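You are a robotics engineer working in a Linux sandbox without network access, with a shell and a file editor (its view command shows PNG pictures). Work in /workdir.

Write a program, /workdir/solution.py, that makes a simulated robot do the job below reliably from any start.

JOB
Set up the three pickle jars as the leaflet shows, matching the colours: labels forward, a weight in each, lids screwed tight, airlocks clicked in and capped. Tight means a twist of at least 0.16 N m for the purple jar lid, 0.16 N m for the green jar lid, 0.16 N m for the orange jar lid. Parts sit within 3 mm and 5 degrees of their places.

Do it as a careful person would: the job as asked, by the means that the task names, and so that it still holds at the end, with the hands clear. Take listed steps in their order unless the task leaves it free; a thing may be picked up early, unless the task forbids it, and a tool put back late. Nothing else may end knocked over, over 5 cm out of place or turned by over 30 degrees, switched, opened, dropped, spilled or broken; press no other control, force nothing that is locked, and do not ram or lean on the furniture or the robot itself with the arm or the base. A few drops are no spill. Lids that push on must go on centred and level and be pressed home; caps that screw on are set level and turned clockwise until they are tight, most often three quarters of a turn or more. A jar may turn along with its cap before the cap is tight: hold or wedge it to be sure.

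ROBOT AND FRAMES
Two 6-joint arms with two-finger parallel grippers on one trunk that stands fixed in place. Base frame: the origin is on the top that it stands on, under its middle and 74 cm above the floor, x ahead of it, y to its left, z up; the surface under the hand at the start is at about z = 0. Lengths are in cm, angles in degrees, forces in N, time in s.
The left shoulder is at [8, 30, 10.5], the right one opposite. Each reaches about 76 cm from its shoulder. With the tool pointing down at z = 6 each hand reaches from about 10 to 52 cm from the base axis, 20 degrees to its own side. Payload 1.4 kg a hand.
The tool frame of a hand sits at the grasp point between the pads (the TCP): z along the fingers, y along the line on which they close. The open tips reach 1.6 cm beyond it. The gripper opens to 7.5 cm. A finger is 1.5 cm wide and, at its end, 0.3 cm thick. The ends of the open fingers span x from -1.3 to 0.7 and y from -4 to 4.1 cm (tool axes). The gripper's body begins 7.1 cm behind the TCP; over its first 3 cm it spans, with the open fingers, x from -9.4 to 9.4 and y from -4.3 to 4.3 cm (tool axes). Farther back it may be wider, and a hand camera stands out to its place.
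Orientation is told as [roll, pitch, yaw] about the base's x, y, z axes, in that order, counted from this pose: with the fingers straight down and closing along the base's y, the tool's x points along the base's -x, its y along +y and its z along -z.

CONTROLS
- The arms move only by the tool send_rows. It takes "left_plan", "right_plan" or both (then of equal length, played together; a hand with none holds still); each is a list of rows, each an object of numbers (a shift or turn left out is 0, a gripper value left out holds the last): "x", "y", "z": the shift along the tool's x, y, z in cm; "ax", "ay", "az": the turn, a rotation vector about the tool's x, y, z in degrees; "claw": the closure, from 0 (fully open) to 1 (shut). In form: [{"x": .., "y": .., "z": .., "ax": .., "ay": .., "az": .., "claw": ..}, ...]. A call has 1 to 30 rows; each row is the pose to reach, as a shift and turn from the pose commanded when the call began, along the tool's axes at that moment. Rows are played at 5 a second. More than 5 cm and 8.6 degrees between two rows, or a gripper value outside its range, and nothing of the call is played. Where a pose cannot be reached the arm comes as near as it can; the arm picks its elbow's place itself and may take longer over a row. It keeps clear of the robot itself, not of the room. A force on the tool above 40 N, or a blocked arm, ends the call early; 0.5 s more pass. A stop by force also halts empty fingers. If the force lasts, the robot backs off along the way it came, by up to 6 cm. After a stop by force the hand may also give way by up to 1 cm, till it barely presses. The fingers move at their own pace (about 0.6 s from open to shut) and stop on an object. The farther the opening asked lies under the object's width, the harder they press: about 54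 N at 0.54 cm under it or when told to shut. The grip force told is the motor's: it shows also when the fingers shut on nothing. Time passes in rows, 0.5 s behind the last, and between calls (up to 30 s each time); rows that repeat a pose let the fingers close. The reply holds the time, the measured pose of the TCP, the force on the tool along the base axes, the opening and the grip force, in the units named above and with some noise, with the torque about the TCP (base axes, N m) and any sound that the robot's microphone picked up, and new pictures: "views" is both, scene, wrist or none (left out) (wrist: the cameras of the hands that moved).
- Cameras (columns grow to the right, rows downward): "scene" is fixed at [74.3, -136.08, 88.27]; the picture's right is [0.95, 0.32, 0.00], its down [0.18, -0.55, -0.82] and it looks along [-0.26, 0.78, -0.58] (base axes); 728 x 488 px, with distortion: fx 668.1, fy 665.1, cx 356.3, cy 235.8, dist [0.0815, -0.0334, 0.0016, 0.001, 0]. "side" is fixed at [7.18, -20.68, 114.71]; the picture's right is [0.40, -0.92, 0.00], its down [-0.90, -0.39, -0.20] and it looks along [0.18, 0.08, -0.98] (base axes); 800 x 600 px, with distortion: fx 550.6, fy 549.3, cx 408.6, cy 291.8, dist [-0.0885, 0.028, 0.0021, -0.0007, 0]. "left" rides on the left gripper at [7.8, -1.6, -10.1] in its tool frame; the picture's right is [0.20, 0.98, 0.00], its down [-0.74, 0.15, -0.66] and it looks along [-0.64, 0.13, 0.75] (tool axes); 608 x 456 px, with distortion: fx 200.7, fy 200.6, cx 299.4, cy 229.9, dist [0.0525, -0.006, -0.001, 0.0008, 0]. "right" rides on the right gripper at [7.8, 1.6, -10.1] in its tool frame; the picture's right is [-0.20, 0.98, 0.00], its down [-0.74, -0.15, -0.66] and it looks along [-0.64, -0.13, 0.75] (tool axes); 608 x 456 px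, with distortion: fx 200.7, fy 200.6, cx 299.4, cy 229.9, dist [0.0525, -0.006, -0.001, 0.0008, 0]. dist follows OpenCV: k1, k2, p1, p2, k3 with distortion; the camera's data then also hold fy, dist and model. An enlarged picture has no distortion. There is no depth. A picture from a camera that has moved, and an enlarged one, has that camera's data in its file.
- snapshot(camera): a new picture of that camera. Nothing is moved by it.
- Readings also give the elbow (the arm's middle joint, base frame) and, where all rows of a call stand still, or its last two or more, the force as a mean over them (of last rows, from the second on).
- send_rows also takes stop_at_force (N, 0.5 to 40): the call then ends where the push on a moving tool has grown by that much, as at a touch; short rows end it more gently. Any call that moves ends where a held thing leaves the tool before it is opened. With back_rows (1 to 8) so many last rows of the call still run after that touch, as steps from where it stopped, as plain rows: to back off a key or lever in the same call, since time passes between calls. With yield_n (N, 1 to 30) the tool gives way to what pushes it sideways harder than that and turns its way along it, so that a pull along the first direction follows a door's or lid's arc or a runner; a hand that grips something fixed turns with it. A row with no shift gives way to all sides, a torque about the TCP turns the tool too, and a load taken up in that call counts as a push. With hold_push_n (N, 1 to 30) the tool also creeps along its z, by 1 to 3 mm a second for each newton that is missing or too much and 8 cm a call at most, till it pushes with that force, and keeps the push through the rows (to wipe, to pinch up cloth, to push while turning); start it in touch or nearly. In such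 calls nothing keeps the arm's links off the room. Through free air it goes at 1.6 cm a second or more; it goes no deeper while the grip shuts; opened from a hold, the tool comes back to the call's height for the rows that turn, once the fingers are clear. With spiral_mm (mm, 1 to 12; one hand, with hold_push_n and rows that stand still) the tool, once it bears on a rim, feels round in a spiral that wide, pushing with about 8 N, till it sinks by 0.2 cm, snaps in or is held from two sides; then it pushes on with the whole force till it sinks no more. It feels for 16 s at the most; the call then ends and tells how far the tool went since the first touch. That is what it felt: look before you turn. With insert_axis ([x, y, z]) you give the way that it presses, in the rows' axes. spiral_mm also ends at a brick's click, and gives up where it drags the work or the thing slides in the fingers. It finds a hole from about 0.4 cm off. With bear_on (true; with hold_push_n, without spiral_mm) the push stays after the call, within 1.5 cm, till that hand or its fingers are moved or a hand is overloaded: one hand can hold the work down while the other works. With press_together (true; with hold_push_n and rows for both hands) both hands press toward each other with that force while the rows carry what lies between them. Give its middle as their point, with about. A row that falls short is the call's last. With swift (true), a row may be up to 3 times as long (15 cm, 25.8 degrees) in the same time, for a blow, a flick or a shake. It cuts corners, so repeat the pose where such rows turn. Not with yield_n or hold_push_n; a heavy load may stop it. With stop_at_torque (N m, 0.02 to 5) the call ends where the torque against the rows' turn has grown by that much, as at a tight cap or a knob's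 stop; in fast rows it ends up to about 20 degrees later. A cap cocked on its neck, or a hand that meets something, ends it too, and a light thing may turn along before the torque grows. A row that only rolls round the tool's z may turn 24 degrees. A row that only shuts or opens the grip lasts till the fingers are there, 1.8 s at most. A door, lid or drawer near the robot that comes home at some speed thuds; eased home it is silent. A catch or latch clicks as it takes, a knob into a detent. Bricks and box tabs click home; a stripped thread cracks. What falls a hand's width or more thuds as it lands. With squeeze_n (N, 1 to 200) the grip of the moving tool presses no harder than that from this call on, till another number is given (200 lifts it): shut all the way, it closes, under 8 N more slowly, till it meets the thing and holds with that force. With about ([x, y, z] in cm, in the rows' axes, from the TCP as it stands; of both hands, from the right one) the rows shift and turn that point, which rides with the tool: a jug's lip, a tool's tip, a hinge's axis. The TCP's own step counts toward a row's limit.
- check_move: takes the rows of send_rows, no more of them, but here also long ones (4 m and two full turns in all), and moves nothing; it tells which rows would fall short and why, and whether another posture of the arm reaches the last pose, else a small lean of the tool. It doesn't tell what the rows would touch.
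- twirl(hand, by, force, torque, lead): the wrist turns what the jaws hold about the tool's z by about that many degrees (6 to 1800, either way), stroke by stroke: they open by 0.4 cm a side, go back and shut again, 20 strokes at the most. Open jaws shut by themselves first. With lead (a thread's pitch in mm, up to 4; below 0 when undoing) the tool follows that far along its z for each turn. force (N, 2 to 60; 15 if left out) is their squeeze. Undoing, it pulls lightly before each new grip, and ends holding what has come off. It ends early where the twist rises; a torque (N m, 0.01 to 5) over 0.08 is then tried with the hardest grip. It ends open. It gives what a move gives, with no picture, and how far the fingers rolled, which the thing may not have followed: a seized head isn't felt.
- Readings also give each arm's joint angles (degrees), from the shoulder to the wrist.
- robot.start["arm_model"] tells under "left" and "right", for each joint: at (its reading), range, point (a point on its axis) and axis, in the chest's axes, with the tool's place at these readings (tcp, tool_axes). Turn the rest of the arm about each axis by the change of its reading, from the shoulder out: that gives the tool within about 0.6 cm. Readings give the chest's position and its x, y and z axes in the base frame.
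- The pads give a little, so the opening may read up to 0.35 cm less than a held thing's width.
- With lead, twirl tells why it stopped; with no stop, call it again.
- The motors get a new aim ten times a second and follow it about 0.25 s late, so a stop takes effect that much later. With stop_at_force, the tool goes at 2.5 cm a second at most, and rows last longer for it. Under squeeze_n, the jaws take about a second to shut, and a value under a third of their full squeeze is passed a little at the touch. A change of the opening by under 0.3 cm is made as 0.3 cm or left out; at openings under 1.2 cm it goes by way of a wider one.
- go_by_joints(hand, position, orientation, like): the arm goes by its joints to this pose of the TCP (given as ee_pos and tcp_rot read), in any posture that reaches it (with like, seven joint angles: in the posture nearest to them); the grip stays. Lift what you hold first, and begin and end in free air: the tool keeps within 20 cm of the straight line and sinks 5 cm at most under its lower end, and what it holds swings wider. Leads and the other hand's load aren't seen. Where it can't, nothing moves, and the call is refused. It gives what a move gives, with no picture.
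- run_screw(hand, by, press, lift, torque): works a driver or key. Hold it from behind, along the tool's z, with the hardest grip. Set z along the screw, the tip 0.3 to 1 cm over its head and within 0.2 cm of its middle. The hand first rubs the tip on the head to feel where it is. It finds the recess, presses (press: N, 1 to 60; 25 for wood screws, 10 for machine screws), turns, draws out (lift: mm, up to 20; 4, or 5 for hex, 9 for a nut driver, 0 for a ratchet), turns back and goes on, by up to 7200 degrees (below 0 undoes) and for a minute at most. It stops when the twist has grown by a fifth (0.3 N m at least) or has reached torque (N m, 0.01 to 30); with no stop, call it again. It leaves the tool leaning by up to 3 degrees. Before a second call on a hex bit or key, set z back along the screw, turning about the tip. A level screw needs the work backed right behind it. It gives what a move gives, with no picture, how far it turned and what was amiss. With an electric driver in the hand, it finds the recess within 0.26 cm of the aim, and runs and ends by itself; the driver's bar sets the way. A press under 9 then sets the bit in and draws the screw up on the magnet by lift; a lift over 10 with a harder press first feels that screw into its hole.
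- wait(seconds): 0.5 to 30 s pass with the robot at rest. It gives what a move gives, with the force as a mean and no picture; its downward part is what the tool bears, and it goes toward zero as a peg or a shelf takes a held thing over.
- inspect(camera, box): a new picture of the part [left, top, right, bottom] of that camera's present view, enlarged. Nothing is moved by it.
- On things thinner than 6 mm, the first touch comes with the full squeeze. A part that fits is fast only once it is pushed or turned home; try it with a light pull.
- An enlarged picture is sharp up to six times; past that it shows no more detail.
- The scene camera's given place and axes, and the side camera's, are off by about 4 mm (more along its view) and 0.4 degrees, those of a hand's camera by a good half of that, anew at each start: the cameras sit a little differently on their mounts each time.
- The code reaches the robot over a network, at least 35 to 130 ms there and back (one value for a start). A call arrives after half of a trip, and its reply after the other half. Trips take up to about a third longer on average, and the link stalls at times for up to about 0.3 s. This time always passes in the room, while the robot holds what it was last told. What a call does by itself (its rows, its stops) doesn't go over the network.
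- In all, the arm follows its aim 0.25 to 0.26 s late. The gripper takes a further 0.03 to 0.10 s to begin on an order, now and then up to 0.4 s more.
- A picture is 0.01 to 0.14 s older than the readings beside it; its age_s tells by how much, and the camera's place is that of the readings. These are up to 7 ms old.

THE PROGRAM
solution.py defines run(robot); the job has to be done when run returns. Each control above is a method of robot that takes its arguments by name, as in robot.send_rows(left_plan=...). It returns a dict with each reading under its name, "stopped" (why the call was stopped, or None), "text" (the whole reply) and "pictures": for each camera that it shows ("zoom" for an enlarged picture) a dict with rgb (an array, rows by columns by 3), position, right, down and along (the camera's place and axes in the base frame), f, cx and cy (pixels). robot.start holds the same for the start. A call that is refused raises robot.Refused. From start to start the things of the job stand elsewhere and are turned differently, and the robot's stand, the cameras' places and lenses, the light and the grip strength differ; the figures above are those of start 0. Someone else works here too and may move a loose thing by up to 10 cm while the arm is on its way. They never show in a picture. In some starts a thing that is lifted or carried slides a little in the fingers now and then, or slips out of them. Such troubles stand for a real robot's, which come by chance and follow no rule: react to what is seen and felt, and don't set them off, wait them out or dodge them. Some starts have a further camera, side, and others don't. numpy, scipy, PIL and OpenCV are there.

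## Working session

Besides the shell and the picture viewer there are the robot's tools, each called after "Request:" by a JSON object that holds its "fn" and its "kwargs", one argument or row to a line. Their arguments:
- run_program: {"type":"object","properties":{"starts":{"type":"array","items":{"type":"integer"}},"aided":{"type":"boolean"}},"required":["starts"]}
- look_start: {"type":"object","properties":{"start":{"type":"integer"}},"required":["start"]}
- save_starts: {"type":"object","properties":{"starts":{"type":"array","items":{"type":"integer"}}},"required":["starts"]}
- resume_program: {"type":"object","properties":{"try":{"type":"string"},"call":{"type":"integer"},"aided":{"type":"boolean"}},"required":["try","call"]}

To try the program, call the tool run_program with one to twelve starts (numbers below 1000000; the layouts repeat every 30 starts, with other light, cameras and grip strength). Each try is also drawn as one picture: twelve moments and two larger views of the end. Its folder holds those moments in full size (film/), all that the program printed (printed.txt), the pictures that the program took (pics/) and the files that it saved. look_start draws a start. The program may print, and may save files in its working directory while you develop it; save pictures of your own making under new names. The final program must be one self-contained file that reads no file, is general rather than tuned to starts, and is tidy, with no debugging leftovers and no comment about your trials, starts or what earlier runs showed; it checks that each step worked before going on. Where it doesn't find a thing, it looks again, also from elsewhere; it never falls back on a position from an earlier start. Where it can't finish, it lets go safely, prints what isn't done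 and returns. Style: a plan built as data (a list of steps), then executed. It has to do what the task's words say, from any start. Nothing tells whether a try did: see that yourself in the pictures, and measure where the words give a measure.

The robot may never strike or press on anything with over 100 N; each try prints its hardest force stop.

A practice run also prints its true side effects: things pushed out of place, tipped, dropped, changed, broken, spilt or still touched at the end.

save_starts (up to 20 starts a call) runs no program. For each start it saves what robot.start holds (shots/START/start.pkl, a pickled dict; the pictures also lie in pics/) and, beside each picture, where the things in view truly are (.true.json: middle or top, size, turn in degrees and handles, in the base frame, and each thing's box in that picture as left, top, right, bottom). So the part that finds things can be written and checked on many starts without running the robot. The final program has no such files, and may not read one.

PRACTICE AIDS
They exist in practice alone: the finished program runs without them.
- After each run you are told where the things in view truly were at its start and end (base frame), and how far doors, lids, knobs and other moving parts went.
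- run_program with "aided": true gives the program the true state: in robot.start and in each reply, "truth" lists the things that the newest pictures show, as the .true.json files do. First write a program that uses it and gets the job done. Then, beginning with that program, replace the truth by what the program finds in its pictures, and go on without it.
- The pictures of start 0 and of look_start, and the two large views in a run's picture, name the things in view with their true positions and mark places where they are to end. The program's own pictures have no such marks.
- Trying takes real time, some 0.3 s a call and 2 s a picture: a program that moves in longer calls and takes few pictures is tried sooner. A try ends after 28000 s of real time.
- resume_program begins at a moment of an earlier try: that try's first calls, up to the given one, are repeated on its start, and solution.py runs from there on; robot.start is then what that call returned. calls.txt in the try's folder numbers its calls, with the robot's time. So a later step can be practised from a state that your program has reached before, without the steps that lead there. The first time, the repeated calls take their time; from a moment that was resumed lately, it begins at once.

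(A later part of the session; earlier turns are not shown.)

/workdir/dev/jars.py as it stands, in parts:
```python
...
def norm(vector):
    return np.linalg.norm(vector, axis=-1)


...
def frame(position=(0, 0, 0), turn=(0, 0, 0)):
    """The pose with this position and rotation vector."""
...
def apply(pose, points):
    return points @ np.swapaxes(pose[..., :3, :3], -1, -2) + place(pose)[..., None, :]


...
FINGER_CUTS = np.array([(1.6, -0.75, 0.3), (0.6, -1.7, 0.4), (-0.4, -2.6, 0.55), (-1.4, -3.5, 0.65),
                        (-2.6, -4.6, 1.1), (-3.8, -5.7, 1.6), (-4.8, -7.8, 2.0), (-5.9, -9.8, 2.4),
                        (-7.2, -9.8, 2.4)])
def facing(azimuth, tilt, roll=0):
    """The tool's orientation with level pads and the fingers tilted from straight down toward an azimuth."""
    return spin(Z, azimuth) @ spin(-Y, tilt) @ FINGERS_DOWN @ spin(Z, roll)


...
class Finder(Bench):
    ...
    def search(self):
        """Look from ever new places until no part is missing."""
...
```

```bash
cd /workdir/dev; cat harness.py; cat lidexp.py; cat lg.py
```

```text
import sys, os, time, pickle, numpy as np, cv2
sys.path.insert(0,'/workdir/dev')
import jars as J, dbg
from PIL import Image
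np.set_printoptions(precision=2,suppress=True,linewidth=220)
cv2.setNumThreads(1)
NAMES={'jar of cabbage':('jar','purple'),'jar of beans':('jar','green'),'jar of carrots':('jar','orange'),'pickle weight':('weight',None),'airlock cap':('cap',None),'leaflet':('leaflet',None),'airlock stand':('stand',None)}
for c in J.COLOURS: NAMES[c+' jar lid']=('lid',c); NAMES[c+' airlock']=('airlock',c)
def from_truth(t):
    k,c=NAMES[t['name']]; x,y,z=t['centre']
    if k=='airlock':
        T=J.frame([x,y,z],t['yaw']*J.Z)@J.spin(J.Y,t['tilt'])@J.spin(J.Z,180)@J.frame(-3.35*J.Z)
    else: T=J.frame([x,y,t['foot_top_z'][0]],t['yaw']*J.Z)
    return J.Thing(k,c,T)
CAP=1700
class Capped(Exception): pass
class Proxy:
    def __init__(s,robot,n=0):
        s.robot=robot; s.start=robot.start; s.Refused=robot.Refused; s.n=n; s.truth=robot.start.get('truth') or []; s.log=open('log.txt','a'); s.last=None; s.last_t=0; s.B=None; s.all=list(s.truth)
    def say(s,*a):
        print(f'[{s.n}]',*a,file=s.log,flush=True)
    def __getattr__(s,name):
        f=getattr(s.robot,name)
        def call(**kw):
            if s.n>=CAP: raise Capped
            r=f(**kw); s.n+=1; s.last=r; s.last_t=r.get('t',s.last_t)
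            if r.get('pictures') and r.get('truth'): s.watch(r['truth'])
            if r.get('pictures') and r.get('truth'): s.truth=r['truth']; s.all=s.truth+[t for t in s.all if not any(u['name']==t['name'] and (np.linalg.norm(np.subtract(u['centre'],t['centre']))<1 or t['name'] not in('pickle weight','airlock cap')) for u in s.truth)]
            extra=[l for l in r['text'].split('\n') if l and not l.startswith(('t:','left_','right_','chest','right joints allow','left joints allow','truth'))]
            if name not in('snapshot','inspect'):
                h='left' if 'left_plan' in kw or kw.get('hand')=='left' else 'right'
                o={k:(v if not k.endswith('plan') else len(v)) for k,v in kw.items()}
                s.say(name,o,'t',r.get('t'),'pos',r.get(h+'_ee_pos'),'F',r.get(h+'_mean force') or r.get(h+'_contact_force'),'T',r.get(h+'_ft_torque'),'w',r.get(h+'_grip_width'),r.get(h+'_finger_force'),*(['STOP',r['stopped']] if r['stopped'] else []),*extra)
            return r
        return call
    def watch(s,truth):
        for t in truth:
            c=[u for u in s.all if u['name']==t['name']]
            if not c or 'centre' not in t: continue
            u=min(c,key=lambda u:np.linalg.norm(np.subtract(u['centre'],t['centre'])))
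            d=np.linalg.norm(np.subtract(u['centre'],t['centre']))
            held=[a.held for a in getattr(s.B,'arms',{}).values() if a.held]
            if (d>0.05 or abs(u.get('tilt',0)-t.get('tilt',0))>1 or abs(J.wrapped(u['yaw']-t['yaw']))>2) and not any(NAMES.get(t['name'])==(h.kind,h.colour) and np.linalg.norm(h.middle[:2]-t['centre'][:2])<3 for h in held):
                s.say('   ~',t['name'],u['centre'],'->',t['centre'],'yaw',u['yaw'],t['yaw'],'tilt',t.get('tilt'))
    def true(s,thing):
        c=[t for t in s.truth if NAMES.get(t['name'])==(thing.kind,thing.colour)]
        if not c: return None
        return min(c,key=lambda t:np.linalg.norm(np.array(t['centre'])-thing.middle))
def hook(P,save_views=True):
    of=J.fit
    os.makedirs('fits',exist_ok=True); cnt=[0]
    def fit(view,thing,start,freedom,reaches=(20,10,5,3)):
        f=of(view,thing,start,freedom,reaches)
        t=P.true(thing); cnt[0]+=1
        mid=J.place(f.pose)+f.pose[:3,2]*{'jar':4.7,'weight':1.225}.get(thing.kind,thing.shape.middle)
        P.say('  fit',thing,'q %.2f'%f.quality,'vis %.2f'%f.in_sight,'moved',J.between(start,f.pose),'at',mid,'lean %.1f'%J.lean(f.pose),*(['err',mid-t['centre'],'tilt',t['tilt'],'yaw',t['yaw'],'%.1f'%J.bearing(f.pose[:3,2 if thing.kind=='airlock' else 0])] if t else []))
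        if save_views:
            im=dbg.draw(view,thing,start,k=1,col=(255,0,0)); im=dbg.draw(view,thing,f.pose,im,k=1)
            Image.fromarray(im).save(f'fits/{P.n:04d}_{cnt[0]:03d}_{thing.kind}.jpg',quality=90)
            v=J.View.__new__(J.View); v.__dict__.update(view.__dict__); v.image=np.clip(view.image,0,255).round().astype(np.uint8)
            pickle.dump((v,thing,start,freedom,reaches,t),open(f'fits/{P.n:04d}_{cnt[0]:03d}_{thing.kind}.pkl','wb'))
        return f
    J.fit=fit
def link(B,P):
    B.robot=P
    if P: P.B=B
    for a in [*B.arms.values(),*getattr(B,'cameras',[])]: a.robot=P
def checkpoint(P,B,name,extra=None):
    link(B,None); pickle.dump((P.n,B,extra),open(f'cp_{name}.pkl','wb')); link(B,P)
    P.say('CHECKPOINT',name)
def restore(robot,path):
    n,B,extra=pickle.load(open(path,'rb')); P=Proxy(robot,n); link(B,P)
    return P,B,extra
def trace(P,cls,names):
    for name in names:
        def wrap(f,name):
            def g(s,*a,**k):
                def short(x):
                    if isinstance(x,J.Thing): return f'{x}@{x.middle}'
                    if isinstance(x,J.Arm): return x.hand
                    if isinstance(x,J.FixedCamera): return x.name
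                    if isinstance(x,np.ndarray) and x.shape==(4,4): return str(J.place(x))
                    if isinstance(x,J.Move): return f'Move({x.arm.hand} cost {x.cost:.1f} {"final" if x.final else "via"} to {J.place(x.end)} tilts {180-J.lean(x.tools)})'
                    if isinstance(x,J.Drag): return f'Drag({x.arm.hand} cost {x.cost:.1f} gain {x.gain} tilt {180-J.lean(x.hook):.0f})'
                    if isinstance(x,np.ndarray): return f'arr{x.shape}' if x.size>3 else str(x)
                    if isinstance(x,list): return str([short(y) for y in x])
                    return str(x)
                P.say('==',name,*map(short,a))
                try: return f(s,*a,**k)
                except J.Trouble as e: P.say('!!',name,e); raise
            g.__name__=name
            return g
        setattr(cls,name,wrap(getattr(cls,name),name))
from probe import *
def run(robot,cp,colour,variants,n):
    P,B,_=restore(robot,cp); harness_cap()
    thing=B.find('lid',colour)[0]; arm=B.bring(thing,B.entries(thing,colour),blindness(thing)).arm
    entry=B.carry(arm,B.entries(thing,colour),1.5); rng=np.random.default_rng(1)
    seat=B.line_up(arm,colour,entry,0*Z); grasp=np.linalg.inv(arm.hold)
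    w=lambda s:np.array([*s['weight']['centre'][:2],s['weight']['yaw']]) if 'weight' in s else np.full(3,np.nan)
    for i in range(n):
        for name,(sq,height,push) in variants.items():
            off=0.13*spin(Z,137.5*i)[:3,0]; aim=moved(seat,off)
            B.lower(arm,aim,1.7,0.07); s0=state(P,B,arm,colour)
            arm.squeeze(sq)
            with contextlib.suppress(Trouble):
                B.lower(arm,aim,height,0.2)
                if push: arm.press(push)
            z=place(arm.load)[2]-place(seat)[2]; s1=state(P,B,arm,colour)
            arm.held=None; arm.release(7.4); s2=state(P,B,arm,colour)
            P.say('EXP',name,i,'z %.2f'%z,'|',fmt(s0)[:18],'|',fmt(s1),'|',fmt(s2),'| d',w(s1)-w(s0),w(s2)-w(s1))
            arm.withdraw(2*Z); thing.pose=moved(seat,0.8*Z); seen=B.measure(arm,thing,0.3)
            B.take(arm,thing,moved(seat,0.8*Z) if seen is None else moved(seat,(place(seen)-place(seat))*[1,1,0]+0.8*Z),grasp,LIGHT); arm.withdraw(1.5*Z); arm.squeeze(40); B.measure_held(arm)
def harness_cap():
    import harness; harness.CAP=5000
import sys,re,glob
run,a,b=sys.argv[1],int(sys.argv[2]),int(sys.argv[3]); pat=sys.argv[4] if len(sys.argv)>4 else '.'; w=int(sys.argv[5]) if len(sys.argv)>5 else 170
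for l in open(glob.glob(f'/workdir/runs/{run}*/log.txt')[0] if '_' not in run else f'/workdir/runs/{run}/log.txt'):
    m=re.match(r'\[(\d+)\]',l)
    if not m or not a<=int(m[1])<=b or 'BAD' in l and 'BAD' not in pat or not re.search(pat,l): continue
    l=re.sub(r"'name': |'size': [^]]*], |stops so far.*|'insert_axis': [^]]*],?|send_rows |, 'stop_at_force': 9.0| T \[[^]]*\]| t \d+\.\d|[{}',]",'',l.rstrip())
    l=re.sub(r"right_plan: ",'R',l).replace('left_plan: ','L'); l=re.sub(r'\[ +','[',l); l=re.sub(r' +\]',']',l); l=re.sub(' +',' ',l); l=re.sub(r'(?<=\d)\.(?=[ \]])','',l).replace('-0 ','0 ').replace('-0]','0]').replace('measure_held','held').replace('measure ','m ')
    print(l[:w])
```

```bash
cd /workdir/runs; for r in 036_start7* 036_start81 038_start*; do echo $r; grep -h "OFF\|SINK weight" $r/log.txt | sed 's/  */ /g' | cut -c1-80 | paste -sd'|' ; done; cd /workdir/dev; python lg.py 038_start70 0 2000 'put_in weight|screw_lid' 100
```

```text
036_start70
[267] SINK weight True [-0.05 -0.03 -0.09]|[271] OFF [-0.04 0.01] true [0. 0.]|[305] SINK weight True [ 0.14 0.05 -0.12]|[310] OFF [0.07 0.13] true [0. 0.1]|[345] SINK weight True [ 0.26 0.17 -0.01]|[350] OFF [0.24 0.18] true [0.3 0.2]|[369] SINK weight True [0.1 0.09 0.08]|[374] OFF [0.21 0.05] true [0.2 0.1]|[395] SINK weight True [0.03 0.07 0.13]|[400] OFF [0.05 0.07] true [0.1 0.1]
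036_start73

036_start75
[349] SINK weight True [ 0.12 0.08 -0.13]|[354] OFF [ 0.17 -0.1 ] true [ 0.1 -0.1]|[365] SINK weight True [-0.06 -0.01 -0.03]|[369] OFF [ 0. -0.12] true [-0.1 -0.2]|[396] SINK weight True [ 0.21 0.09 -0.18]|[400] OFF [0.21 0.05] true [0.2 0. ]|[412] SINK weight True [-0. 0.03 -0.07]|[416] OFF [ 0.01 -0.02] true [ 0. -0.1]|[445] SINK weight True [-0.03 -0.03 -0.06]|[449] OFF [ 0.07 -0.05] true [0.1 0. ]
036_start77
[354] SINK weight True [-0.02 -0.06 -0.07]|[358] OFF [ 0. -0.04] true [ 0. -0.1]|[387] SINK weight True [-0.05 -0.01 -0.05]|[391] OFF [-0.27 0.01] true [-0.3 0. ]|[399] SINK weight True [-0.14 0. -0.05]|[403] OFF [-0.1 -0.01] true [-0.1 -0.1]|[441] SINK weight True [0.09 0.11 0.42]|[446] OFF [-0.08 -0.07] true [0. 0.]
036_start81
[262] SINK weight True [-0.01 0.02 -0.14]|[266] OFF [ 0.06 -0.12] true [ 0.1 -0.1]|[295] SINK weight True [ 0.04 -0.02 -0.19]|[299] OFF [ 0.1 -0.17] true [ 0.1 -0.2]|[310] SINK weight True [-0.13 0.01 -0.06]|[314] OFF [-0. 0.04] true [0. 0.]|[340] SINK weight True [ 0.02 0.03 -0.06]|[344] OFF [0.07 0.02] true [0.1 0. ]
038_start66

038_start70
[271] SINK weight True [-0.01 0.01 -0.06]|[275] OFF [-0.04 0.05] true [0. 0.]|[306] SINK weight True [ 0.15 0.07 -0.19]|[311] OFF [0.04 0.18] true [0.1 0.2]|[325] SINK weight True [ 0.13 -0. -0.05]|[330] OFF [0.07 0.18] true [0.1 0.2]|[341] SINK weight True [ 0.16 0.11 -0.03]|[345] OFF [0.25 0.13] true [0.3 0.2]|[357] SINK weight True [ 0.23 0.1 -0.03]|[396] SINK weight True [0.15 0.12 0.47]|[401] OFF [-0.02 0.1 ] true [0.1 0.1]
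038_start73
[404] SINK weight True [ 0.09 0.03 -0.12]|[408] OFF [0.12 0.02] true [0.1 0. ]|[437] SINK weight True [-0.02 0.04 -0.04]|[441] OFF [0.02 0.12] true [0. 0.1]|[476] SINK weight True [0.14 0.03 0.12]|[480] OFF [0.16 0.11] true [0.2 0.2]|[499] SINK weight True [ 0.12 0.12 -0. ]|[504] OFF [0.23 0.15] true [0.2 0.2]|[526] SINK weight True [ 0.1 -0.07 0.18]|[531] OFF [-0.03 0. ] true [0. 0.]
038_start82
[309] SINK weight True [ 0.07 0.01 -0.12]|[313] OFF [ 0.09 -0.09] true [ 0.2 -0.1]|[342] SINK weight True [-0.07 -0.04 -0.06]|[346] OFF [0.07 0.1 ] true [0.1 0.1]|[388] SINK weight True [0.04 0.02 0.04]|[392] OFF [0.21 0.2 ] true [0.2 0.2]|[418] SINK weight True [0.15 0.12 0.07]|[422] OFF [0.26 0.13] true [0.3 0.2]|[447] SINK weight True [0.13 0.17 0.03]|[452] OFF [0.25 0.18] true [0.3 0.2]|[474] SINK weight True [ 0.14 0.07 -0.06]
038_start83
[332] SINK weight True [ 0.01 -0.03 -0.13]|[336] OFF [-0.07 -0.17] true [-0.1 -0.2]|[353] SINK weight True [-0.05 -0.08 -0.05]|[357] OFF [-0.03 -0.25] true [ 0. -0.2]|[376] SINK weight True [-0.02 -0.09 -0. ]|[380] OFF [-0.08 -0.19] true [-0.1 -0.2]|[391] SINK weight True [-0.16 -0.09 -0.07]|[419] SINK weight True [ 0.13 0.02 -0.08]|[423] OFF [ 0.27 -0.04] true [ 0.3 -0.1]|[433] SINK weight True [-0.16 -0.11 -0.03]|[437] OFF [ 0.03 -0.07] true [ 0. -0.1]|[464] SINK weight True [-0.04 -0.09 -0.11]|[468] OFF [ 0. -0.22] true [ 0. -0.2]|[487] SINK weight True [-0.09 -0.1 -0.02]|[491] OFF [-0.02 -0.21] true [ 0. -0.2]|[503] SINK weight True [-0.12 -0.08 -0.05]|[507] OFF [-0.05 -0.13] true [-0.1 -0.2]
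038_start86
[329] SINK weight True [-0.05 -0.06 -0.06]|[333] OFF [ 0.03 -0.09] true [ 0.1 -0.1]|[359] SINK weight True [-0. 0.01 0.05]|[363] OFF [-0.16 -0.16] true [-0.1 -0.1]|[381] SINK weight True [-0.01 -0.04 -0. ]|[385] OFF [ 0.03 -0.06] true [ 0.1 -0.1]|[411] SINK weight True [-0.03 -0.01 -0.06]|[415] OFF [ 0.05 -0.05] true [0.1 0. ]
[240] == put_in weight orange
[276] == put_in weight green
[361] == put_in weight purple
[402] == screw_lid orange
[494] == screw_lid green
[581] == screw_lid purple
```

```bash
cd /workdir/dev; python lg.py 038_start82 378 452 '.' 150 | head -90
```

```text
[378] R1 pos [33.14 -8.59 14.26] F [2.3 1.2 0.4] w 1.44 39.0
[379] R1 pos [33.04 -8.72 14.05] F [-1.3 -0.4 -2.0] w 1.44 38.2
[380] R1 pos [33.13 -8.68 14.12] F [-1.0 -0.6 -1.3] w 1.44 38.5
[381] R3 squeeze_n: 6.0 pos [33.03 -8.73 14.0] F [0.69 0.65 0.19] w 1.48 9.8
[382] R6 pos [32.92 -8.78 11.1] F [-1.4 -0.6 1.7] w 1.48 9.2
[383] R1 pos [32.99 -8.75 11.04] F [-1.6 -1.1 0.9] w 1.48 9.2
[384] R1 pos [32.99 -8.67 11.03] F [0.0 -1.1 2.2] w 1.48 9.4
[385] R1 pos [32.98 -8.67 11.03] F [-0.5 0.0 2.7] w 1.48 9.1
[386] R1 pos [32.98 -8.69 11.03] F [-0.1 0.7 1.6] w 1.48 8.9
[387] R1 pos [33.05 -8.62 11.1] F [-1.6 -2.1 -2.3] w 1.48 8.9
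[388] R6 hold_push_n: 1.5 pos [33.12 -8.63 10.83] F [-1.91 -1.44 2.77] w 1.48 8.9
[388] SINK weight True [0.04 0.02 0.04]
[389] R3 squeeze_n: 1 pos [33.26 -8.65 10.89] F [-2.06 -1.34 1.42] w 1.51 5.4
[390] R2 pos [33.26 -8.52 10.99] F [-2.01 -1.57 2.01] w 2.2 0.1
[391] R5 pos [33.35 -8.34 15.5] F [-1.1 -0.8 -1.4] w 2.2 0.0
[392] ~ jar of cabbage [33.2 -9.2 5.5] -> [33.3 -9.2 5.5] yaw -45.0 -45.0 tilt 0
[392] ~ pickle weight [34.1 -8.6 11.9] -> [33.5 -9.0 8.4] yaw 173.0 174.0 tilt 0
[392] OFF [0.21 0.2] true [0.2 0.2]
[393] R7 pos [33.57 -8.47 12.63] F [-0.1 0.1 0.7] w 2.2 0.1
[394] R1 pos [33.45 -8.43 12.23] F [2.0 0.9 0.0] w 2.2 0.1
[395] R1 pos [33.46 -8.47 12.12] F [0.4 0.8 1.9] w 2.2 0.0
[396] R1 pos [33.44 -8.38 12.15] F [-0.3 -1.0 -0.1] w 2.2 0.1
[397] R2 pos [33.67 -8.17 11.93] F [-0.9 -1.2 4.2] w 2.2 0.0
[398] R2 pos [33.76 -8.12 11.64] F [-2.5 -0.8 3.3] w 2.2 0.0
[399] R1 pos [33.33 -8.54 10.93] F [-1.1 -1.8 1.6] w 2.2 0.0
[400] R1 pos [33.24 -8.52 10.96] F [0.2 -0.2 2.7] w 2.2 0.2
[401] R1 pos [33.26 -8.57 10.98] F [0.1 -0.4 2.0] w 2.2 0.1
[402] R1 pos [33.49 -8.41 11.1] F [-0.9 -0.6 1.6] w 2.16 0.1 STOP stopped in row 1 (right hand): the force on the tool changed by as much as was asked
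[403] R1 pos [33.42 -8.34 11.06] F [-4.0 -4.1 4.5] w 2.16 0.0
[404] R1 pos [33.57 -8.39 11.06] F [-5.4 -3.6 5.8] w 2.16 0.1
[405] R1 pos [33.56 -8.3 11.04] F [-7.1 -4.6 10.8] w 2.16 0.1
[406] R1 pos [33.66 -8.24 11.04] F [-9.0 -4.8 12.0] w 2.12 0.1
[407] R1 pos [33.71 -8.23 11.05] F [-7.1 -4.6 13.6] w 2.12 0.1
[408] R1 pos [33.69 -8.2 11.06] F [-7.2 -5.6 12.1] w 2.12 0.1
[409] R5 squeeze_n: 6.0 pos [33.72 -8.09 10.85] F [-4.16 -3.02 7.25] w 1.51 5.0
[410] R3 squeeze_n: 6.0 pos [33.72 -8.09 10.85] F [-4.82 -3.52 7.36] w 1.51 5.0
[411] R1 pos [33.68 -8.24 10.9] F [-0.2 0.0 2.1] w 1.51 6.2
[412] R1 pos [33.51 -8.39 10.86] F [-0.4 0.2 2.1] w 1.51 5.2
[413] R1 pos [33.33 -8.62 10.82] F [0.0 0.7 -0.3] w 1.51 5.9
[414] R1 pos [33.29 -8.63 10.84] F [1.7 1.6 1.2] w 1.51 5.6
[415] R1 pos [33.31 -8.53 10.87] F [-1.6 -0.7 -0.9] w 1.51 5.3
[416] R1 pos [33.32 -8.46 10.93] F [-1.9 -3.2 -1.7] w 1.51 5.5
[417] R1 pos [33.44 -8.55 10.97] F [-0.5 0.5 0.7] w 1.51 5.9
[418] R6 hold_push_n: 1.5 pos [33.67 -8.27 10.94] F [-2.09 -1.28 2.49] w 1.51 6.0
[418] SINK weight True [0.15 0.12 0.07]
[419] R3 squeeze_n: 1 pos [33.68 -8.27 10.93] F [-0.91 -0.5 0.23] w 1.51 6.2
[420] R2 pos [33.79 -8.15 11.33] F [-4.45 -3.16 5.33] w 2.23 0.2
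[421] R5 pos [33.82 -8.32 15.48] F [-0.8 0.5 -1.5] w 2.3 0.1
[422] ~ jar of cabbage [33.3 -9.2 5.5] -> [33.2 -9.3 5.5] yaw -45.0 -45.0 tilt 0
[422] ~ pickle weight [33.5 -9.0 8.4] -> [33.5 -9.1 8.4] yaw 174.0 174.0 tilt 0
[422] OFF [0.26 0.13] true [0.3 0.2]
[423] R7 pos [33.39 -8.52 12.56] F [-0.1 -0.6 1.3] w 2.3 0.1
[424] R1 pos [33.4 -8.54 12.39] F [-0.6 0.4 1.1] w 2.3 0.1
[425] R1 pos [33.53 -8.55 12.23] F [-0.5 -0.8 1.2] w 2.3 0.1
[426] R2 pos [33.76 -8.3 11.87] F [0.1 -0.4 2.4] w 2.3 0.0
[427] R2 pos [33.77 -8.38 11.61] F [-1.3 0.0 4.8] w 2.3 0.0
[428] R1 pos [33.26 -8.66 10.97] F [-2.4 -1.9 1.7] w 2.27 0.1
[429] R1 pos [33.29 -8.63 11.0] F [-0.8 -1.0 3.2] w 2.27 0.0
[430] R1 pos [33.36 -8.8 10.99] F [-2.3 0.8 0.5] w 2.27 0.0
[431] R1 pos [33.41 -8.56 11.04] F [-4.1 -2.3 6.6] w 2.23 0.0
[432] R1 pos [33.51 -8.62 11.04] F [-6.2 -1.4 9.7] w 2.23 0.0
[433] R1 pos [33.62 -8.53 11.04] F [-9.1 -5.4 11.7] w 2.23 0.1
[434] R1 pos [33.68 -8.47 11.06] F [-8.0 -3.9 13.7] w 2.23 0.1
[435] R1 pos [33.68 -8.47 11.05] F [-7.0 -3.4 13.6] w 2.23 0.0
[436] R1 pos [33.67 -8.47 11.04] F [-7.6 -4.3 13.6] w 2.23 0.1
[437] R1 pos [33.66 -8.46 11.02] F [-7.7 -4.5 13.7] w 2.23 0.1
[438] R5 squeeze_n: 6.0 pos [33.64 -8.5 10.68] F [-4.32 -2.41 7.51] w 1.51 6.4
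[439] R3 squeeze_n: 6.0 pos [33.65 -8.5 10.68] F [-3.81 -2.19 6.41] w 1.51 7.1
[440] R1 pos [33.44 -8.67 10.67] F [0.7 1.6 2.8] w 1.51 6.7
[441] R1 pos [33.43 -8.71 10.7] F [-0.2 0.5 -0.5] w 1.51 7.0
[442] R1 pos [33.31 -8.76 10.75] F [1.6 1.6 0.5] w 1.51 6.9
[443] R1 pos [33.29 -8.78 10.77] F [-0.2 0.0 -0.9] w 1.51 6.3
[444] R1 pos [33.29 -8.8 10.82] F [-0.6 -1.2 -1.1] w 1.51 7.2
[445] R1 pos [33.31 -8.82 10.82] F [1.7 1.0 -0.2] w 1.51 6.7
[446] R1 pos [33.19 -8.69 10.83] F [0.7 0.5 -1.2] w 1.51 6.8
[447] R6 hold_push_n: 1.5 pos [33.47 -8.49 10.73] F [-0.9 -0.63 2.71] w 1.51 6.5
[447] SINK weight True [0.13 0.17 0.03]
[448] R3 squeeze_n: 1 pos [33.43 -8.49 10.72] F [0.27 0.38 1.7] w 1.51 5.9
[449] R2 pos [33.55 -8.47 11.09] F [-5.82 -3.2 8.55] w 2.23 0.0
[450] R5 pos [33.46 -8.46 14.91] F [-0.6 -1.0 -2.2] w 2.3 0.1
[451] R1 pos [33.52 -8.54 15.55] F [-0.7 0.8 -1.0] w 2.3 0.0
[452] ~ jar of cabbage [33.2 -9.3 5.5] -> [33.3 -9.2 5.5] yaw -45.0 -45.0 tilt 0
[452] ~ pickle weight [33.5 -9.1 8.4] -> [33.6 -9.0 8.4] yaw 174.0 174.0 tilt 0
[452] OFF [0.25 0.18] true [0.3 0.2]
```

```bash
cd /workdir/dev; cat > tiltstat.py <<'E'
import sys,re,glob,numpy as np,collections
rows=collections.defaultdict(list)
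for run in sorted(glob.glob('/workdir/runs/*_start*')):
    if not re.search(sys.argv[1],run): continue
    try: L=open(run+'/log.txt').read().split('\n')
    except: continue
    cur=None
    for l in L:
        m=re.search(r'== pick (?:\w+ )?(\w+)@.*Move\((\w+) cost (\S+) (\w+) to .* tilts \[ *(\S+) +(\S+) *\]',l)
        if m: cur=dict(kind=m[1],hand=m[2][0],t=float(m[6]),run=run.split('/')[-1].replace('start',''),n=l.split(']')[0][1:],sinks=[],err=None,F=0); 
        if cur is None: continue
        m=re.search(r'measure_held .* err \[(.*?)\]',l)
        if m: cur['err']=np.array(m[1].split(),float)
        m=re.search(r'SINK .*(True|False) \[(.*?)\]',l)
        if m:
            if not cur['sinks']: rows[cur['kind']].append(cur); cur['e0']=cur['err']
            cur['sinks'].append((m[1][0],np.array(m[2].split(),float)))
for k,r in rows.items():
    print(k)
    for t in sorted({round(c['t']/5)*5 for c in r}):
        cs=[c for c in r if round(c['t']/5)*5==t]
        print('  tilt',t,'n',len(cs),'sinks/n %.1f'%np.mean([len(c['sinks']) for c in cs]),'false',sum(s[0]=='F' for c in cs for s in c['sinks']),'lat %.2f'%np.mean([np.linalg.norm(c['sinks'][0][1][:2]) for c in cs]),'max %.2f'%max(np.linalg.norm(c['sinks'][0][1][:2]) for c in cs),'helderr',np.round(sorted(np.linalg.norm(c['e0'][:2]) for c in cs if c['e0'] is not None)[-4:],2))
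E
python tiltstat.py '03[1568]_'
python - <<'E'
import sys; sys.path.insert(0,'/workdir/dev')
from jars import *
# clearance of fingers to the neck's rim for a weight
for opening in (1.5,2.25):
  out=[]
  for t in range(5,52,5):
    tool=frame((7.2+2.0)*Z)@facing(0,t)@frame(-Z)
    cuts=FINGER_CUTS; zs=np.linspace(1.6,-3.8,100)
    e=np.interp(-zs,-cuts[:,0],cuts[:,1]); th=np.interp(-zs,-cuts[:,0],cuts[:,2])
    pts=np.vstack([np.c_[x*np.ones(100),opening/2+th,zs] for x in (e,0.7)])
    P=apply(tool,pts); P=P[P[:,2]<10.2]
    out.append((t,round(2.15-norm(P[:,:2]).max(),2)))
  print(opening,out)
E
```

```text
jar
  tilt 10 n 3 sinks/n 1.0 false 0 lat 0.09 max 0.11 helderr [0.11 0.22 0.34]
  tilt 20 n 55 sinks/n 1.0 false 0 lat 0.11 max 0.20 helderr [0.43 0.44 0.45 0.63]
  tilt 25 n 1 sinks/n 1.0 false 0 lat 0.15 max 0.15 helderr [0.39]
  tilt 30 n 1 sinks/n 1.0 false 0 lat 0.11 max 0.11 helderr [0.09]
  tilt 35 n 1 sinks/n 1.0 false 0 lat 0.18 max 0.18 helderr [0.16]
  tilt 45 n 2 sinks/n 1.0 false 0 lat 0.20 max 0.22 helderr [0.22 0.43]
weight
  tilt 20 n 14 sinks/n 1.0 false 0 lat 0.09 max 0.19 helderr [0.24 0.25 0.29 0.4 ]
  tilt 25 n 32 sinks/n 1.7 false 0 lat 0.06 max 0.13 helderr [0.33 0.34 0.37 0.46]
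  tilt 30 n 2 sinks/n 3.0 false 0 lat 0.03 max 0.04 helderr [0.19 0.2 ]
  tilt 35 n 6 sinks/n 1.8 false 0 lat 0.15 max 0.23 helderr [0.16 0.18 0.24 0.29]
  tilt 40 n 2 sinks/n 2.5 false 0 lat 0.16 max 0.17 helderr [0.27 0.29]
  tilt 45 n 2 sinks/n 1.0 false 0 lat 0.28 max 0.32 helderr [0.18 0.23]
  tilt 50 n 5 sinks/n 2.4 false 0 lat 0.17 max 0.31 helderr [0.3  1.15 1.94 2.07]
lid
  tilt 15 n 38 sinks/n 1.1 false 3 lat 0.07 max 0.18 helderr [0.41 0.41 0.43 0.58]
  tilt 20 n 8 sinks/n 2.2 false 12 lat 0.09 max 0.16 helderr [0.18 0.21 0.28 0.42]
  tilt 25 n 5 sinks/n 1.0 false 0 lat 0.06 max 0.09 helderr [0.12 0.13 0.17 0.43]
  tilt 30 n 6 sinks/n 1.5 false 4 lat 0.11 max 0.16 helderr [0.18 0.19 0.29 0.39]
  tilt 35 n 3 sinks/n 1.0 false 0 lat 0.15 max 0.35 helderr [0.07 0.09 0.2 ]
  tilt 40 n 2 sinks/n 1.0 false 0 lat 0.18 max 0.18 helderr [0.15 0.21]
  tilt 45 n 1 sinks/n 1.0 false 0 lat 0.42 max 0.42 helderr [0.32]
  tilt 50 n 2 sinks/n 1.0 false 0 lat 0.39 max 0.43 helderr [0.19 1.14]
airlock
  tilt 40 n 1 sinks/n 1.0 false 0 lat 0.08 max 0.08 helderr [0.13]
  tilt 55 n 2 sinks/n 1.0 false 0 lat 0.12 max 0.16 helderr [0.04 0.19]
  tilt 60 n 8 sinks/n 1.0 false 0 lat 0.06 max 0.11 helderr [0.14 0.15 0.24 0.27]
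  tilt 70 n 33 sinks/n 1.0 false 0 lat 0.07 max 0.20 helderr [0.46 0.48 0.51 0.55]
  tilt 75 n 11 sinks/n 1.2 false 2 lat 0.11 max 0.26 helderr [0.24 0.26 0.41 0.51]
  tilt 80 n 1 sinks/n 1.0 false 0 lat 0.01 max 0.01 helderr [0.58]
  tilt 90 n 3 sinks/n 1.3 false 1 lat 0.09 max 0.11 helderr [0.12 0.15 0.16]
cap
  tilt 20 n 20 sinks/n 1.0 false 0 lat 0.08 max 0.16 helderr [0.39 0.44 0.47 0.55]
  tilt 25 n 22 sinks/n 1.0 false 0 lat 0.09 max 0.16 helderr [0.31 0.32 0.37 0.38]
  tilt 30 n 9 sinks/n 1.0 false 0 lat 0.15 max 0.25 helderr [0.14 0.19 0.21 0.22]
  tilt 35 n 1 sinks/n 1.0 false 0 lat 0.17 max 0.17 helderr [0.14]
  tilt 40 n 2 sinks/n 1.0 false 0 lat 0.38 max 0.47 helderr [0.15 0.33]
  tilt 45 n 1 sinks/n 1.0 false 0 lat 0.35 max 0.35 helderr [0.22]
  tilt 50 n 2 sinks/n 1.0 false 0 lat 0.37 max 0.37 helderr [0.16 0.16]
1.5 [(5, np.float64(-0.19)), (10, np.float64(0.0)), (15, np.float64(0.18)), (20, np.float64(0.3)), (25, np.float64(0.36)), (30, np.float64(0.25)), (35, np.float64(0.11)), (40, np.float64(-0.04)), (45, np.float64(-0.24)), (50, np.float64(-0.49))]
2.25 [(5, np.float64(-0.4)), (10, np.float64(-0.22)), (15, np.float64(-0.07)), (20, np.float64(0.05)), (25, np.float64(0.07)), (30, np.float64(-0.02)), (35, np.float64(-0.15)), (40, np.float64(-0.29)), (45, np.float64(-0.47)), (50, np.float64(-0.71))]
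```

```bash
cd /workdir/dev; cat > slipstat.py <<'E'
import sys,re,glob,numpy as np
for run in sorted(glob.glob('/workdir/runs/*_start*')):
    if not re.search(sys.argv[1],run): continue
    try: L=open(run+'/log.txt').read().split('\n')
    except: continue
    cur=None; picks=0; ev=[]
    for l in L:
        m=re.search(r'== pick (.*?)@',l)
        if m: cur=dict(k=m[1],t0=None,path=0); picks+=1
        m=re.search(r"^\[(\d+)\] send_rows (.*) t (\S+) pos \[(.*?)\].* w (\S+) (\S+)",l)
        if m and cur:
            p=np.array(m[4].split(','),float); t=float(m[3])
            if 'squeeze_n' in m[2] and cur['t0'] is None and float(m[6])>10: cur.update(t0=t,p=p,n=int(m[1]))
            elif cur['t0']:
                cur['path']+=np.linalg.norm(p-cur['p']); cur['p']=p
                if 'left the tool' in l: ev.append(f"{cur['k']} pick#{picks} call {m[1]} (+{int(m[1])-cur['n']}) dt {t-cur['t0']:.1f} path {cur['path']:.0f} at {p.round(0)}")
    if ev: print(run.split('/')[-1],*ev,sep='\n    ')
E
python slipstat.py '0(2[789]|3[01568])_'; ls /workdir/runs | grep -E '^0(2[789]|3[1568])_' | wc -l
```

```text
028_start29
    cap pick#21 call 896 (+3) dt 4.4 path 19 at [ 44. -57.  20.]
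028_start4
    cap pick#21 call 1013 (+3) dt 3.5 path 9 at [ 52. -15.  11.]
029_start19
    purple jar pick#7 call 254 (+3) dt 4.3 path 9 at [ 41. -36.  15.]
035_start11
    orange jar pick#7 call 412 (+4) dt 6.7 path 14 at [44. 19.  9.]
    green airlock pick#17 call 1082 (+3) dt 5.2 path 17 at [ 32. -14.  18.]
038_start66
    stand pick#7 call 263 (+4) dt 12.0 path 73 at [ 66. -34.   3.]
038_start73
    orange jar pick#1 call 148 (+3) dt 4.4 path 9 at [ -1. -13.  14.]
    purple jar pick#4 call 234 (+3) dt 4.1 path 7 at [16.  2. 12.]
42
```

```bash
cd /workdir/runs; grep -c "SINK.*lid False" 03[1568]_*/log.txt | grep -v ':0'; cat /workdir/dev/aimstat.py; cd /workdir/dev; python aimstat.py '03[568]_' 2>&1 | tail -50 | cut -c1-200
```

```text
031_start0/log.txt:1
031_start8/log.txt:8
035_start12/log.txt:2
035_start8/log.txt:8
import re,glob,sys,numpy as np,pickle
from full import *
np.set_printoptions(precision=2,suppress=True,linewidth=200)
cases=[]
for run in sorted(glob.glob('/workdir/runs/03[1-9]_start*')+glob.glob('/workdir/runs/029_start*')+glob.glob('/workdir/runs/04*_start*')):
    try: L=open(run+'/log.txt').read().split('\n')
    except: continue
    step=None; held=None
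    for l in L:
        m=re.match(r'\[(\d+)\] == put_in (\w+) (\w+)',l)
        if m: step=m[2]; held=None
        if '== pick' in l: held=None
        e=re.search(r'err \[([^]]*)\]',l)
        if 'measure_held' in l and ' ok ' in l and e: held=np.array(e[1].split(),float)
        m=re.match(r'\[(\d+)\]   measure (\w+) lid',l)
        if m and step in('airlock','cap') and held is not None and e:
            f=f'{run}/fits/{int(m[1]):04d}_measure_lid.pkl'
            cases.append((f,step,held))
pickle.dump(cases,open('/tmp/aimcases.pkl','wb')); print(len(cases))
rows=[]
for f,step,held in cases:
    v,th,start,fi,t=pickle.load(open(f,'rb'))
    if t is None: continue
    true=np.array(t['centre'])+held-1.2*Z
    eye=to_local(start,place(v.pose))
    rows.append((step=='cap',eye[2],fi.quality,fi.in_sight,norm((place(fi.pose)-true)[:2]),norm((place(start)-true)[:2]),(place(fi.pose)-true)[2],lean(fi.pose)))
R=np.array(rows)
for cap in (0,1):
  for lo,hi in((-9,3),(3,8),(8,14),(14,40)):
    s=R[(R[:,0]==cap)&(R[:,1]>=lo)&(R[:,1]<hi)]
    if len(s): print('cap' if cap else 'airlock','eye z',lo,hi,len(s),'q',np.percentile(s[:,2],(10,50)),'fit err',np.percentile(s[:,4],(50,90,100)),'cal err',np.percentile(s[:,5],(50,90,100)))
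288
airlock eye z -9 3 27 q [0.48 0.6 ] fit err [0.26 0.75 1.04] cal err [0.21 0.3  0.37]
airlock eye z 3 8 83 q [0.34 0.54] fit err [0.07 0.14 0.76] cal err [0.23 0.37 0.44]
airlock eye z 14 40 38 q [0.42 0.61] fit err [0.15 0.37 0.6 ] cal err [0.15 0.23 0.34]
cap eye z 8 14 11 q [0.61 0.63] fit err [0.09 0.23 0.81] cal err [0.12 0.33 0.85]
cap eye z 14 40 129 q [0.51 0.61] fit err [0.09 0.18 0.58] cal err [0.13 0.26 0.51]
```

```bash
cd /workdir/dev; cat aimtest.py probe.py dbg.py sub.py; cat mockjob.py
```

```text
import sys,pickle
from full import *
from multiprocessing import Pool
cases=pickle.load(open('/tmp/aimcases.pkl','rb'))
def one(c):
    f,step,held=c
    v,th,start,fi,t=pickle.load(open(f,'rb'))
    if t is None: return None
    unpack(v); th=Thing(th.kind,th.colour,start,th.pocket)
    true=np.array(t['centre'])+held-1.2*Z; doubt=0.4
    poses=spread(th.pose[None], grid(*2 * [doubt * np.linspace(-2.5, 2.5, 15)], (0,)))
    g=best_of([fit_resting(v, th, th.pose, doubt), locate(v, th, poses, 3, 0.8 * doubt)])
    eye=to_local(start,place(v.pose))
    im=dbg.draw(v,th,frame(true),k=1,col=(255,0,0)); im=dbg.draw(v,th,g.pose,im,k=1); n='/tmp/aim/'+f.split('/')[3]+'_'+f.split('/')[-1][:4]+'.jpg'; Image.fromarray(im).save(n)
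    return (step=='cap',eye[2],g.quality,g.in_sight,norm((place(g.pose)-true)[:2]),norm((place(start)-true)[:2]),(place(g.pose)-true)[2],lean(g.pose)),n,th.colour,g.by_piece
if __name__=='__main__':
    os.makedirs('/tmp/aim',exist_ok=True)
    out=[r for r in Pool(2).map(one,cases) if r]; R=np.array([r[0] for r in out])
    for cap in (0,1):
      for lo,hi in((-9,3),(3,8),(8,14),(14,40)):
        s=R[(R[:,0]==cap)&(R[:,1]>=lo)&(R[:,1]<hi)]; ok=s[(s[:,2]>SEEN['lid'])&(s[:,7]<3)]
        if len(s): print('cap' if cap else 'airlock','eye z',lo,hi,len(s),len(ok),'q',np.percentile(s[:,2],(10,50)),'fit err',np.percentile(ok[:,4],(50,90,100)),'cal err',np.percentile(s[:,5],(50,90,100)))
    for r in sorted(out,key=lambda r:-r[0][4])[:int(sys.argv[1])]: print(r[1][9:],r[2],np.array(r[0]),np.array(r[3]))
from full import *
def spy(P,B,colour):
    """after every send: true jar / lid / weight state."""
    osend=Arm.send; seat=B.seat('jar',colour); P.spying=False
    def send(arm,rows,**o):
        r=osend(arm,rows,**o)
        if not P.spying: return r
        seen={}
        for cam in (arm.hand,'scene'):
            if len(seen)>=3: break
            for t in P.robot.snapshot(camera=cam)['truth']:
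                if norm(np.array(t['centre'][:2])-place(seat)[:2])<2:
                    k=t['name'].split()[-1 if 'jar of' not in t['name'] else 0]
                    seen.setdefault(k,[t['centre'],t['tilt'],t['yaw']])
        P.say('SPY',len(rows),list(o)[:1],*(f'{k} {v}' for k,v in sorted(seen.items())))
        return r
    Arm.send=send
def state(P,B,arm,colour):
    seat=B.seat('jar',colour); seen={}
    for cam in (arm.hand,'scene','side'):
        if len(seen)>=3 or cam not in P.start['pictures'] and cam=='side' and len(B.cameras)<2: break
        for t in P.robot.snapshot(camera=cam)['truth']:
            if norm(np.array(t['centre'][:2])-place(seat)[:2])<2:
                k=t['name'].split()[-1 if 'jar of' not in t['name'] else 0]
                seen.setdefault(k,t)
    return seen
def fmt(s):
    g=lambda k:s.get(k,{'centre':[0,0,0],'tilt':-1,'yaw':0})
    return 'lid %.1f %.1f %.1f t%d y%d jar %.1f %.1f w %.1f %.1f'%(*g('lid')['centre'],g('jar')['tilt'],g('lid')['yaw'],*g('jar')['centre'][:2],*g('weight')['centre'][:2])
def strokes(P,B,colour,variants,n=4):
    B.put_in('lid',colour); lid=B.fitted('lid',colour)
    azimuths,tilts=grid(AZIMUTHS,(20,30,40)).T; grip=lid.shape.grip_z*Z
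    arm,_,seen=B.reach_over(lid,frame(place(lid.pose)+grip)@facing(azimuths,tilts)@frame(-Z),tilts/20,FULLY_OPEN)
    point=place(seen)+grip; tools=B.stroke(arm,lid,point); B.travel(arm,within_limits(arm,tools[0]@BACKED_OFF)); tot=0
    def one(sign,squeeze=30,push=0,soft=0,tag=''):
        nonlocal tot
        ts=tools[::sign]; sunk=tot/900
        if norm(between(arm.tool,ts[0])[3:])>20: arm.follow(moved(ts[::-1],-sunk*Z))
        arm.settle(moved(ts[0],-sunk*Z),0.15); arm.grip(lid,squeeze); start=arm.tool
        angles=5*sign*np.arange(1,len(ts))
        turns=moved(turned(start,np.outer(-angles,Z),point),np.outer(-angles/900*(not push),Z))
        arm.follow(turns,stop_at_torque=0.3,**(arm.pushing(push) if push else {}))
        tot+=sign*norm(between(start,arm.tool)[3:]); a=fmt(state(P,B,arm,colour)); m=''
        if soft:
            arm.send([{'claw':1.0}]*3,squeeze_n=soft); m=fmt(state(P,B,arm,colour))[:21]
        arm.set_opening(7.2)
        P.say('EXP',tag,sign,a,'|',m,'|',fmt(state(P,B,arm,colour)))
    P.say('EXP start',fmt(state(P,B,arm,colour)))
    one(1,6,3,0,'first')
    for v in variants:
        for sign in (1,-1):
            for _ in range(n): one(sign,*v,tag=str(v))
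import numpy as np, cv2
import jars as J
def draw(view,thing,pose,im=None,k=1.5,col=(0,0,255)):
    if im is None: im=cv2.resize(np.clip(view.image,0,255).astype(np.uint8),None,fx=k,fy=k,interpolation=cv2.INTER_CUBIC)
    pts,*_=J.outline(view,thing.shape,pose)
    for p in view.pixel(pts): cv2.circle(im,tuple(int(round(c*16)) for c in (p+0.5)*k-0.5),14,col,-1,cv2.LINE_AA,4)
    return im
def tile(ims,cols):
    h=max(i.shape[0] for i in ims); w=max(i.shape[1] for i in ims)
    out=np.zeros((h*((len(ims)+cols-1)//cols),w*cols,3),np.uint8)
    for k,i in enumerate(ims): out[k//cols*h:k//cols*h+i.shape[0],k%cols*w:k%cols*w+i.shape[1]]=i
    return out
def sub(f,a,b):
    f='/workdir/src/'+f if '/' not in f else f
    s=open(f).read(); assert s.count(a)==1,(f,a,s.count(a)); open(f,'w').write(s.replace(a,b))
import sys,time; sys.path.insert(0,'/workdir/dev')
from harness import *
from jars import *
import mock, common, jars
BIG=pickle.load(open('/workdir/dev/big.pkl','rb'))
YAWS=pickle.load(open('/workdir/dev/yaws.pkl','rb'))
def true_things(i):
    th=[]
    for j in [i]+([i+30] if i<10 else []):
      for t in common.truth(j):
        if (YAWS.get((i,t['name']),t['yaw'])-t['yaw'])%180==90: t=dict(t,yaw=YAWS[i,t['name']])
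        x=from_truth(t)
        if x.kind=='leaflet': continue
        if not any(o.kind==x.kind and o.colour==x.colour and norm(o.middle-x.middle)<1 for o in th): th.append(x)
    return th
class MockJob(Job):
    def say(s,*a): print(*a,file=s.out,flush=True)
    def measure(s,arm,thing,doubt=1.0): return thing.pose
    def measure_held(s,arm): return True
    def sight_rack(s,arm): return s.calibration.rack()
    def review(s,*a): pass
    def search(s): pass
    def seek_large(s,*a): return True
    def read_label(s,jar): return 0
    def confirm(s,*a): pass
    def centre(s,*a): pass
    def sink(s,arm,seat): super().sink(arm,seat); return True
    def pick(s,thing,move):
        s.say('   pick',thing,move.arm.hand,'cost %.1f'%move.cost,'final' if move.final else 'via',thing.middle,'->',place(move.end),'tilts',180-lean(move.tools)); s.picks+=1; s.worst=max(s.worst,move.cost)
        return super().pick(thing,move)
    def drag(s,thing,drag):
        s.say('   drag',thing,drag.arm.hand,'cost %.1f'%drag.cost,thing.middle,drag.gain); s.drags+=1
        return super().drag(thing,drag)
    def clear_for(s,thing,action,blockers):
        s.say('   clear for',thing,[str(b) for b in blockers]); s.clears+=1
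        return super().clear_for(thing,action,blockers)
    def stroke(s,arm,lid,point):
        t=super().stroke(arm,lid,point); s.say('   stroke',arm.hand,len(t)*5,'tilt %.0f'%(180-lean(t[0]))); s.short=min(s.short,len(t)*5); return t
    def attempt(s,action):
        def act():
            try: return action()
            except Trouble as e: s.say('   !!',e); s.troubles.append(str(e)); raise
        s.say(getattr(action,'func',action).__name__,getattr(action,'args',''),'calls',s.robot.calls,'cpu %.0f'%(time.process_time()-s.t0))
        return super().attempt(act)
def grip(arm,thing,squeeze,width=None): arm.set_opening(width or thing.shape.grip_width)
def bear(arm,most): arm.snaps+=1
ofollow=Arm.follow
def follow(arm,tools,**o):
    if 'stop_at_torque' in o:
        arm.k=getattr(arm,'k',0)+1
        if arm.k%4 in(3,0): return 'torque'
    return ofollow(arm,tools,**o)
Arm.squeeze=lambda arm,force: None
Arm.grip=grip; Arm.bear_down=bear; Arm.follow=follow
def setup(i,out=sys.stdout):
    R=mock.Mock(i); B=MockJob(R); B.picks=B.drags=B.clears=B.worst=0; B.short=999; B.out=out; B.troubles=[]; B.t0=time.process_time()
    B.things=true_things(i); d=BIG[i]; cam='scene' if i in(24,) else 'side'
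    rack=d[cam].pose; leaf=max((d.get((c,'leaflet')) for c in('side','scene') if d.get((c,'leaflet'))),key=lambda f:f.quality).pose
    if (place(leaf)-place(rack))@rack[:3,1]<0: rack=rack@spin(Z,180)
    B.calibration.state[-3:]=*place(rack)[:2],bearing(rack[:3,0]); B.things+=[Thing('rack',None,B.calibration.rack()),Thing('leaflet',None,leaf)]
    if not B.find('stand') and d.get((cam,'stand')): B.things.append(Thing('stand',None,d[cam,'stand'].pose))
    B.pockets=dict(zip(COLOURS,POCKETS)); B.homes=[Thing('stand',None,t.pose) for t in B.find('stand')]; B.fence_in(); return R,B
def one(i):
    with open(f'/tmp/mock{i}.txt','w') as out:
        try:
            R,B=setup(i,out); miss=B.missing()
            for kind,colour in miss: B.things.append(Thing(kind,colour,resting(Thing(kind,colour,np.eye(4)),np.array([[20.+7*len(B.missing()),-45]]),[0])[0,0]))
            B.engage(B.arms['right'])
            with contextlib.redirect_stdout(out): ok=B.execute(B.plan())
            r=f'{i} {"ok" if ok else "FAIL"} missing {len(miss)} calls {R.calls} rows {R.rows} cpu {time.process_time()-B.t0:.0f} picks {B.picks} drags {B.drags} clears {B.clears} worst {B.worst:.1f} stroke {B.short} left {B.arms["left"].calibrated} {B.troubles[:3]}'
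        except Exception as e:
            import traceback; traceback.print_exc(file=out); r=f'{i} EXC {e!r}'
    print(r,flush=True)
if __name__=='__main__':
    from multiprocessing import Pool
    ids=[int(a) for a in sys.argv[1:]] or range(30)
    with Pool(2) as p: list(p.imap_unordered(one,ids))
```

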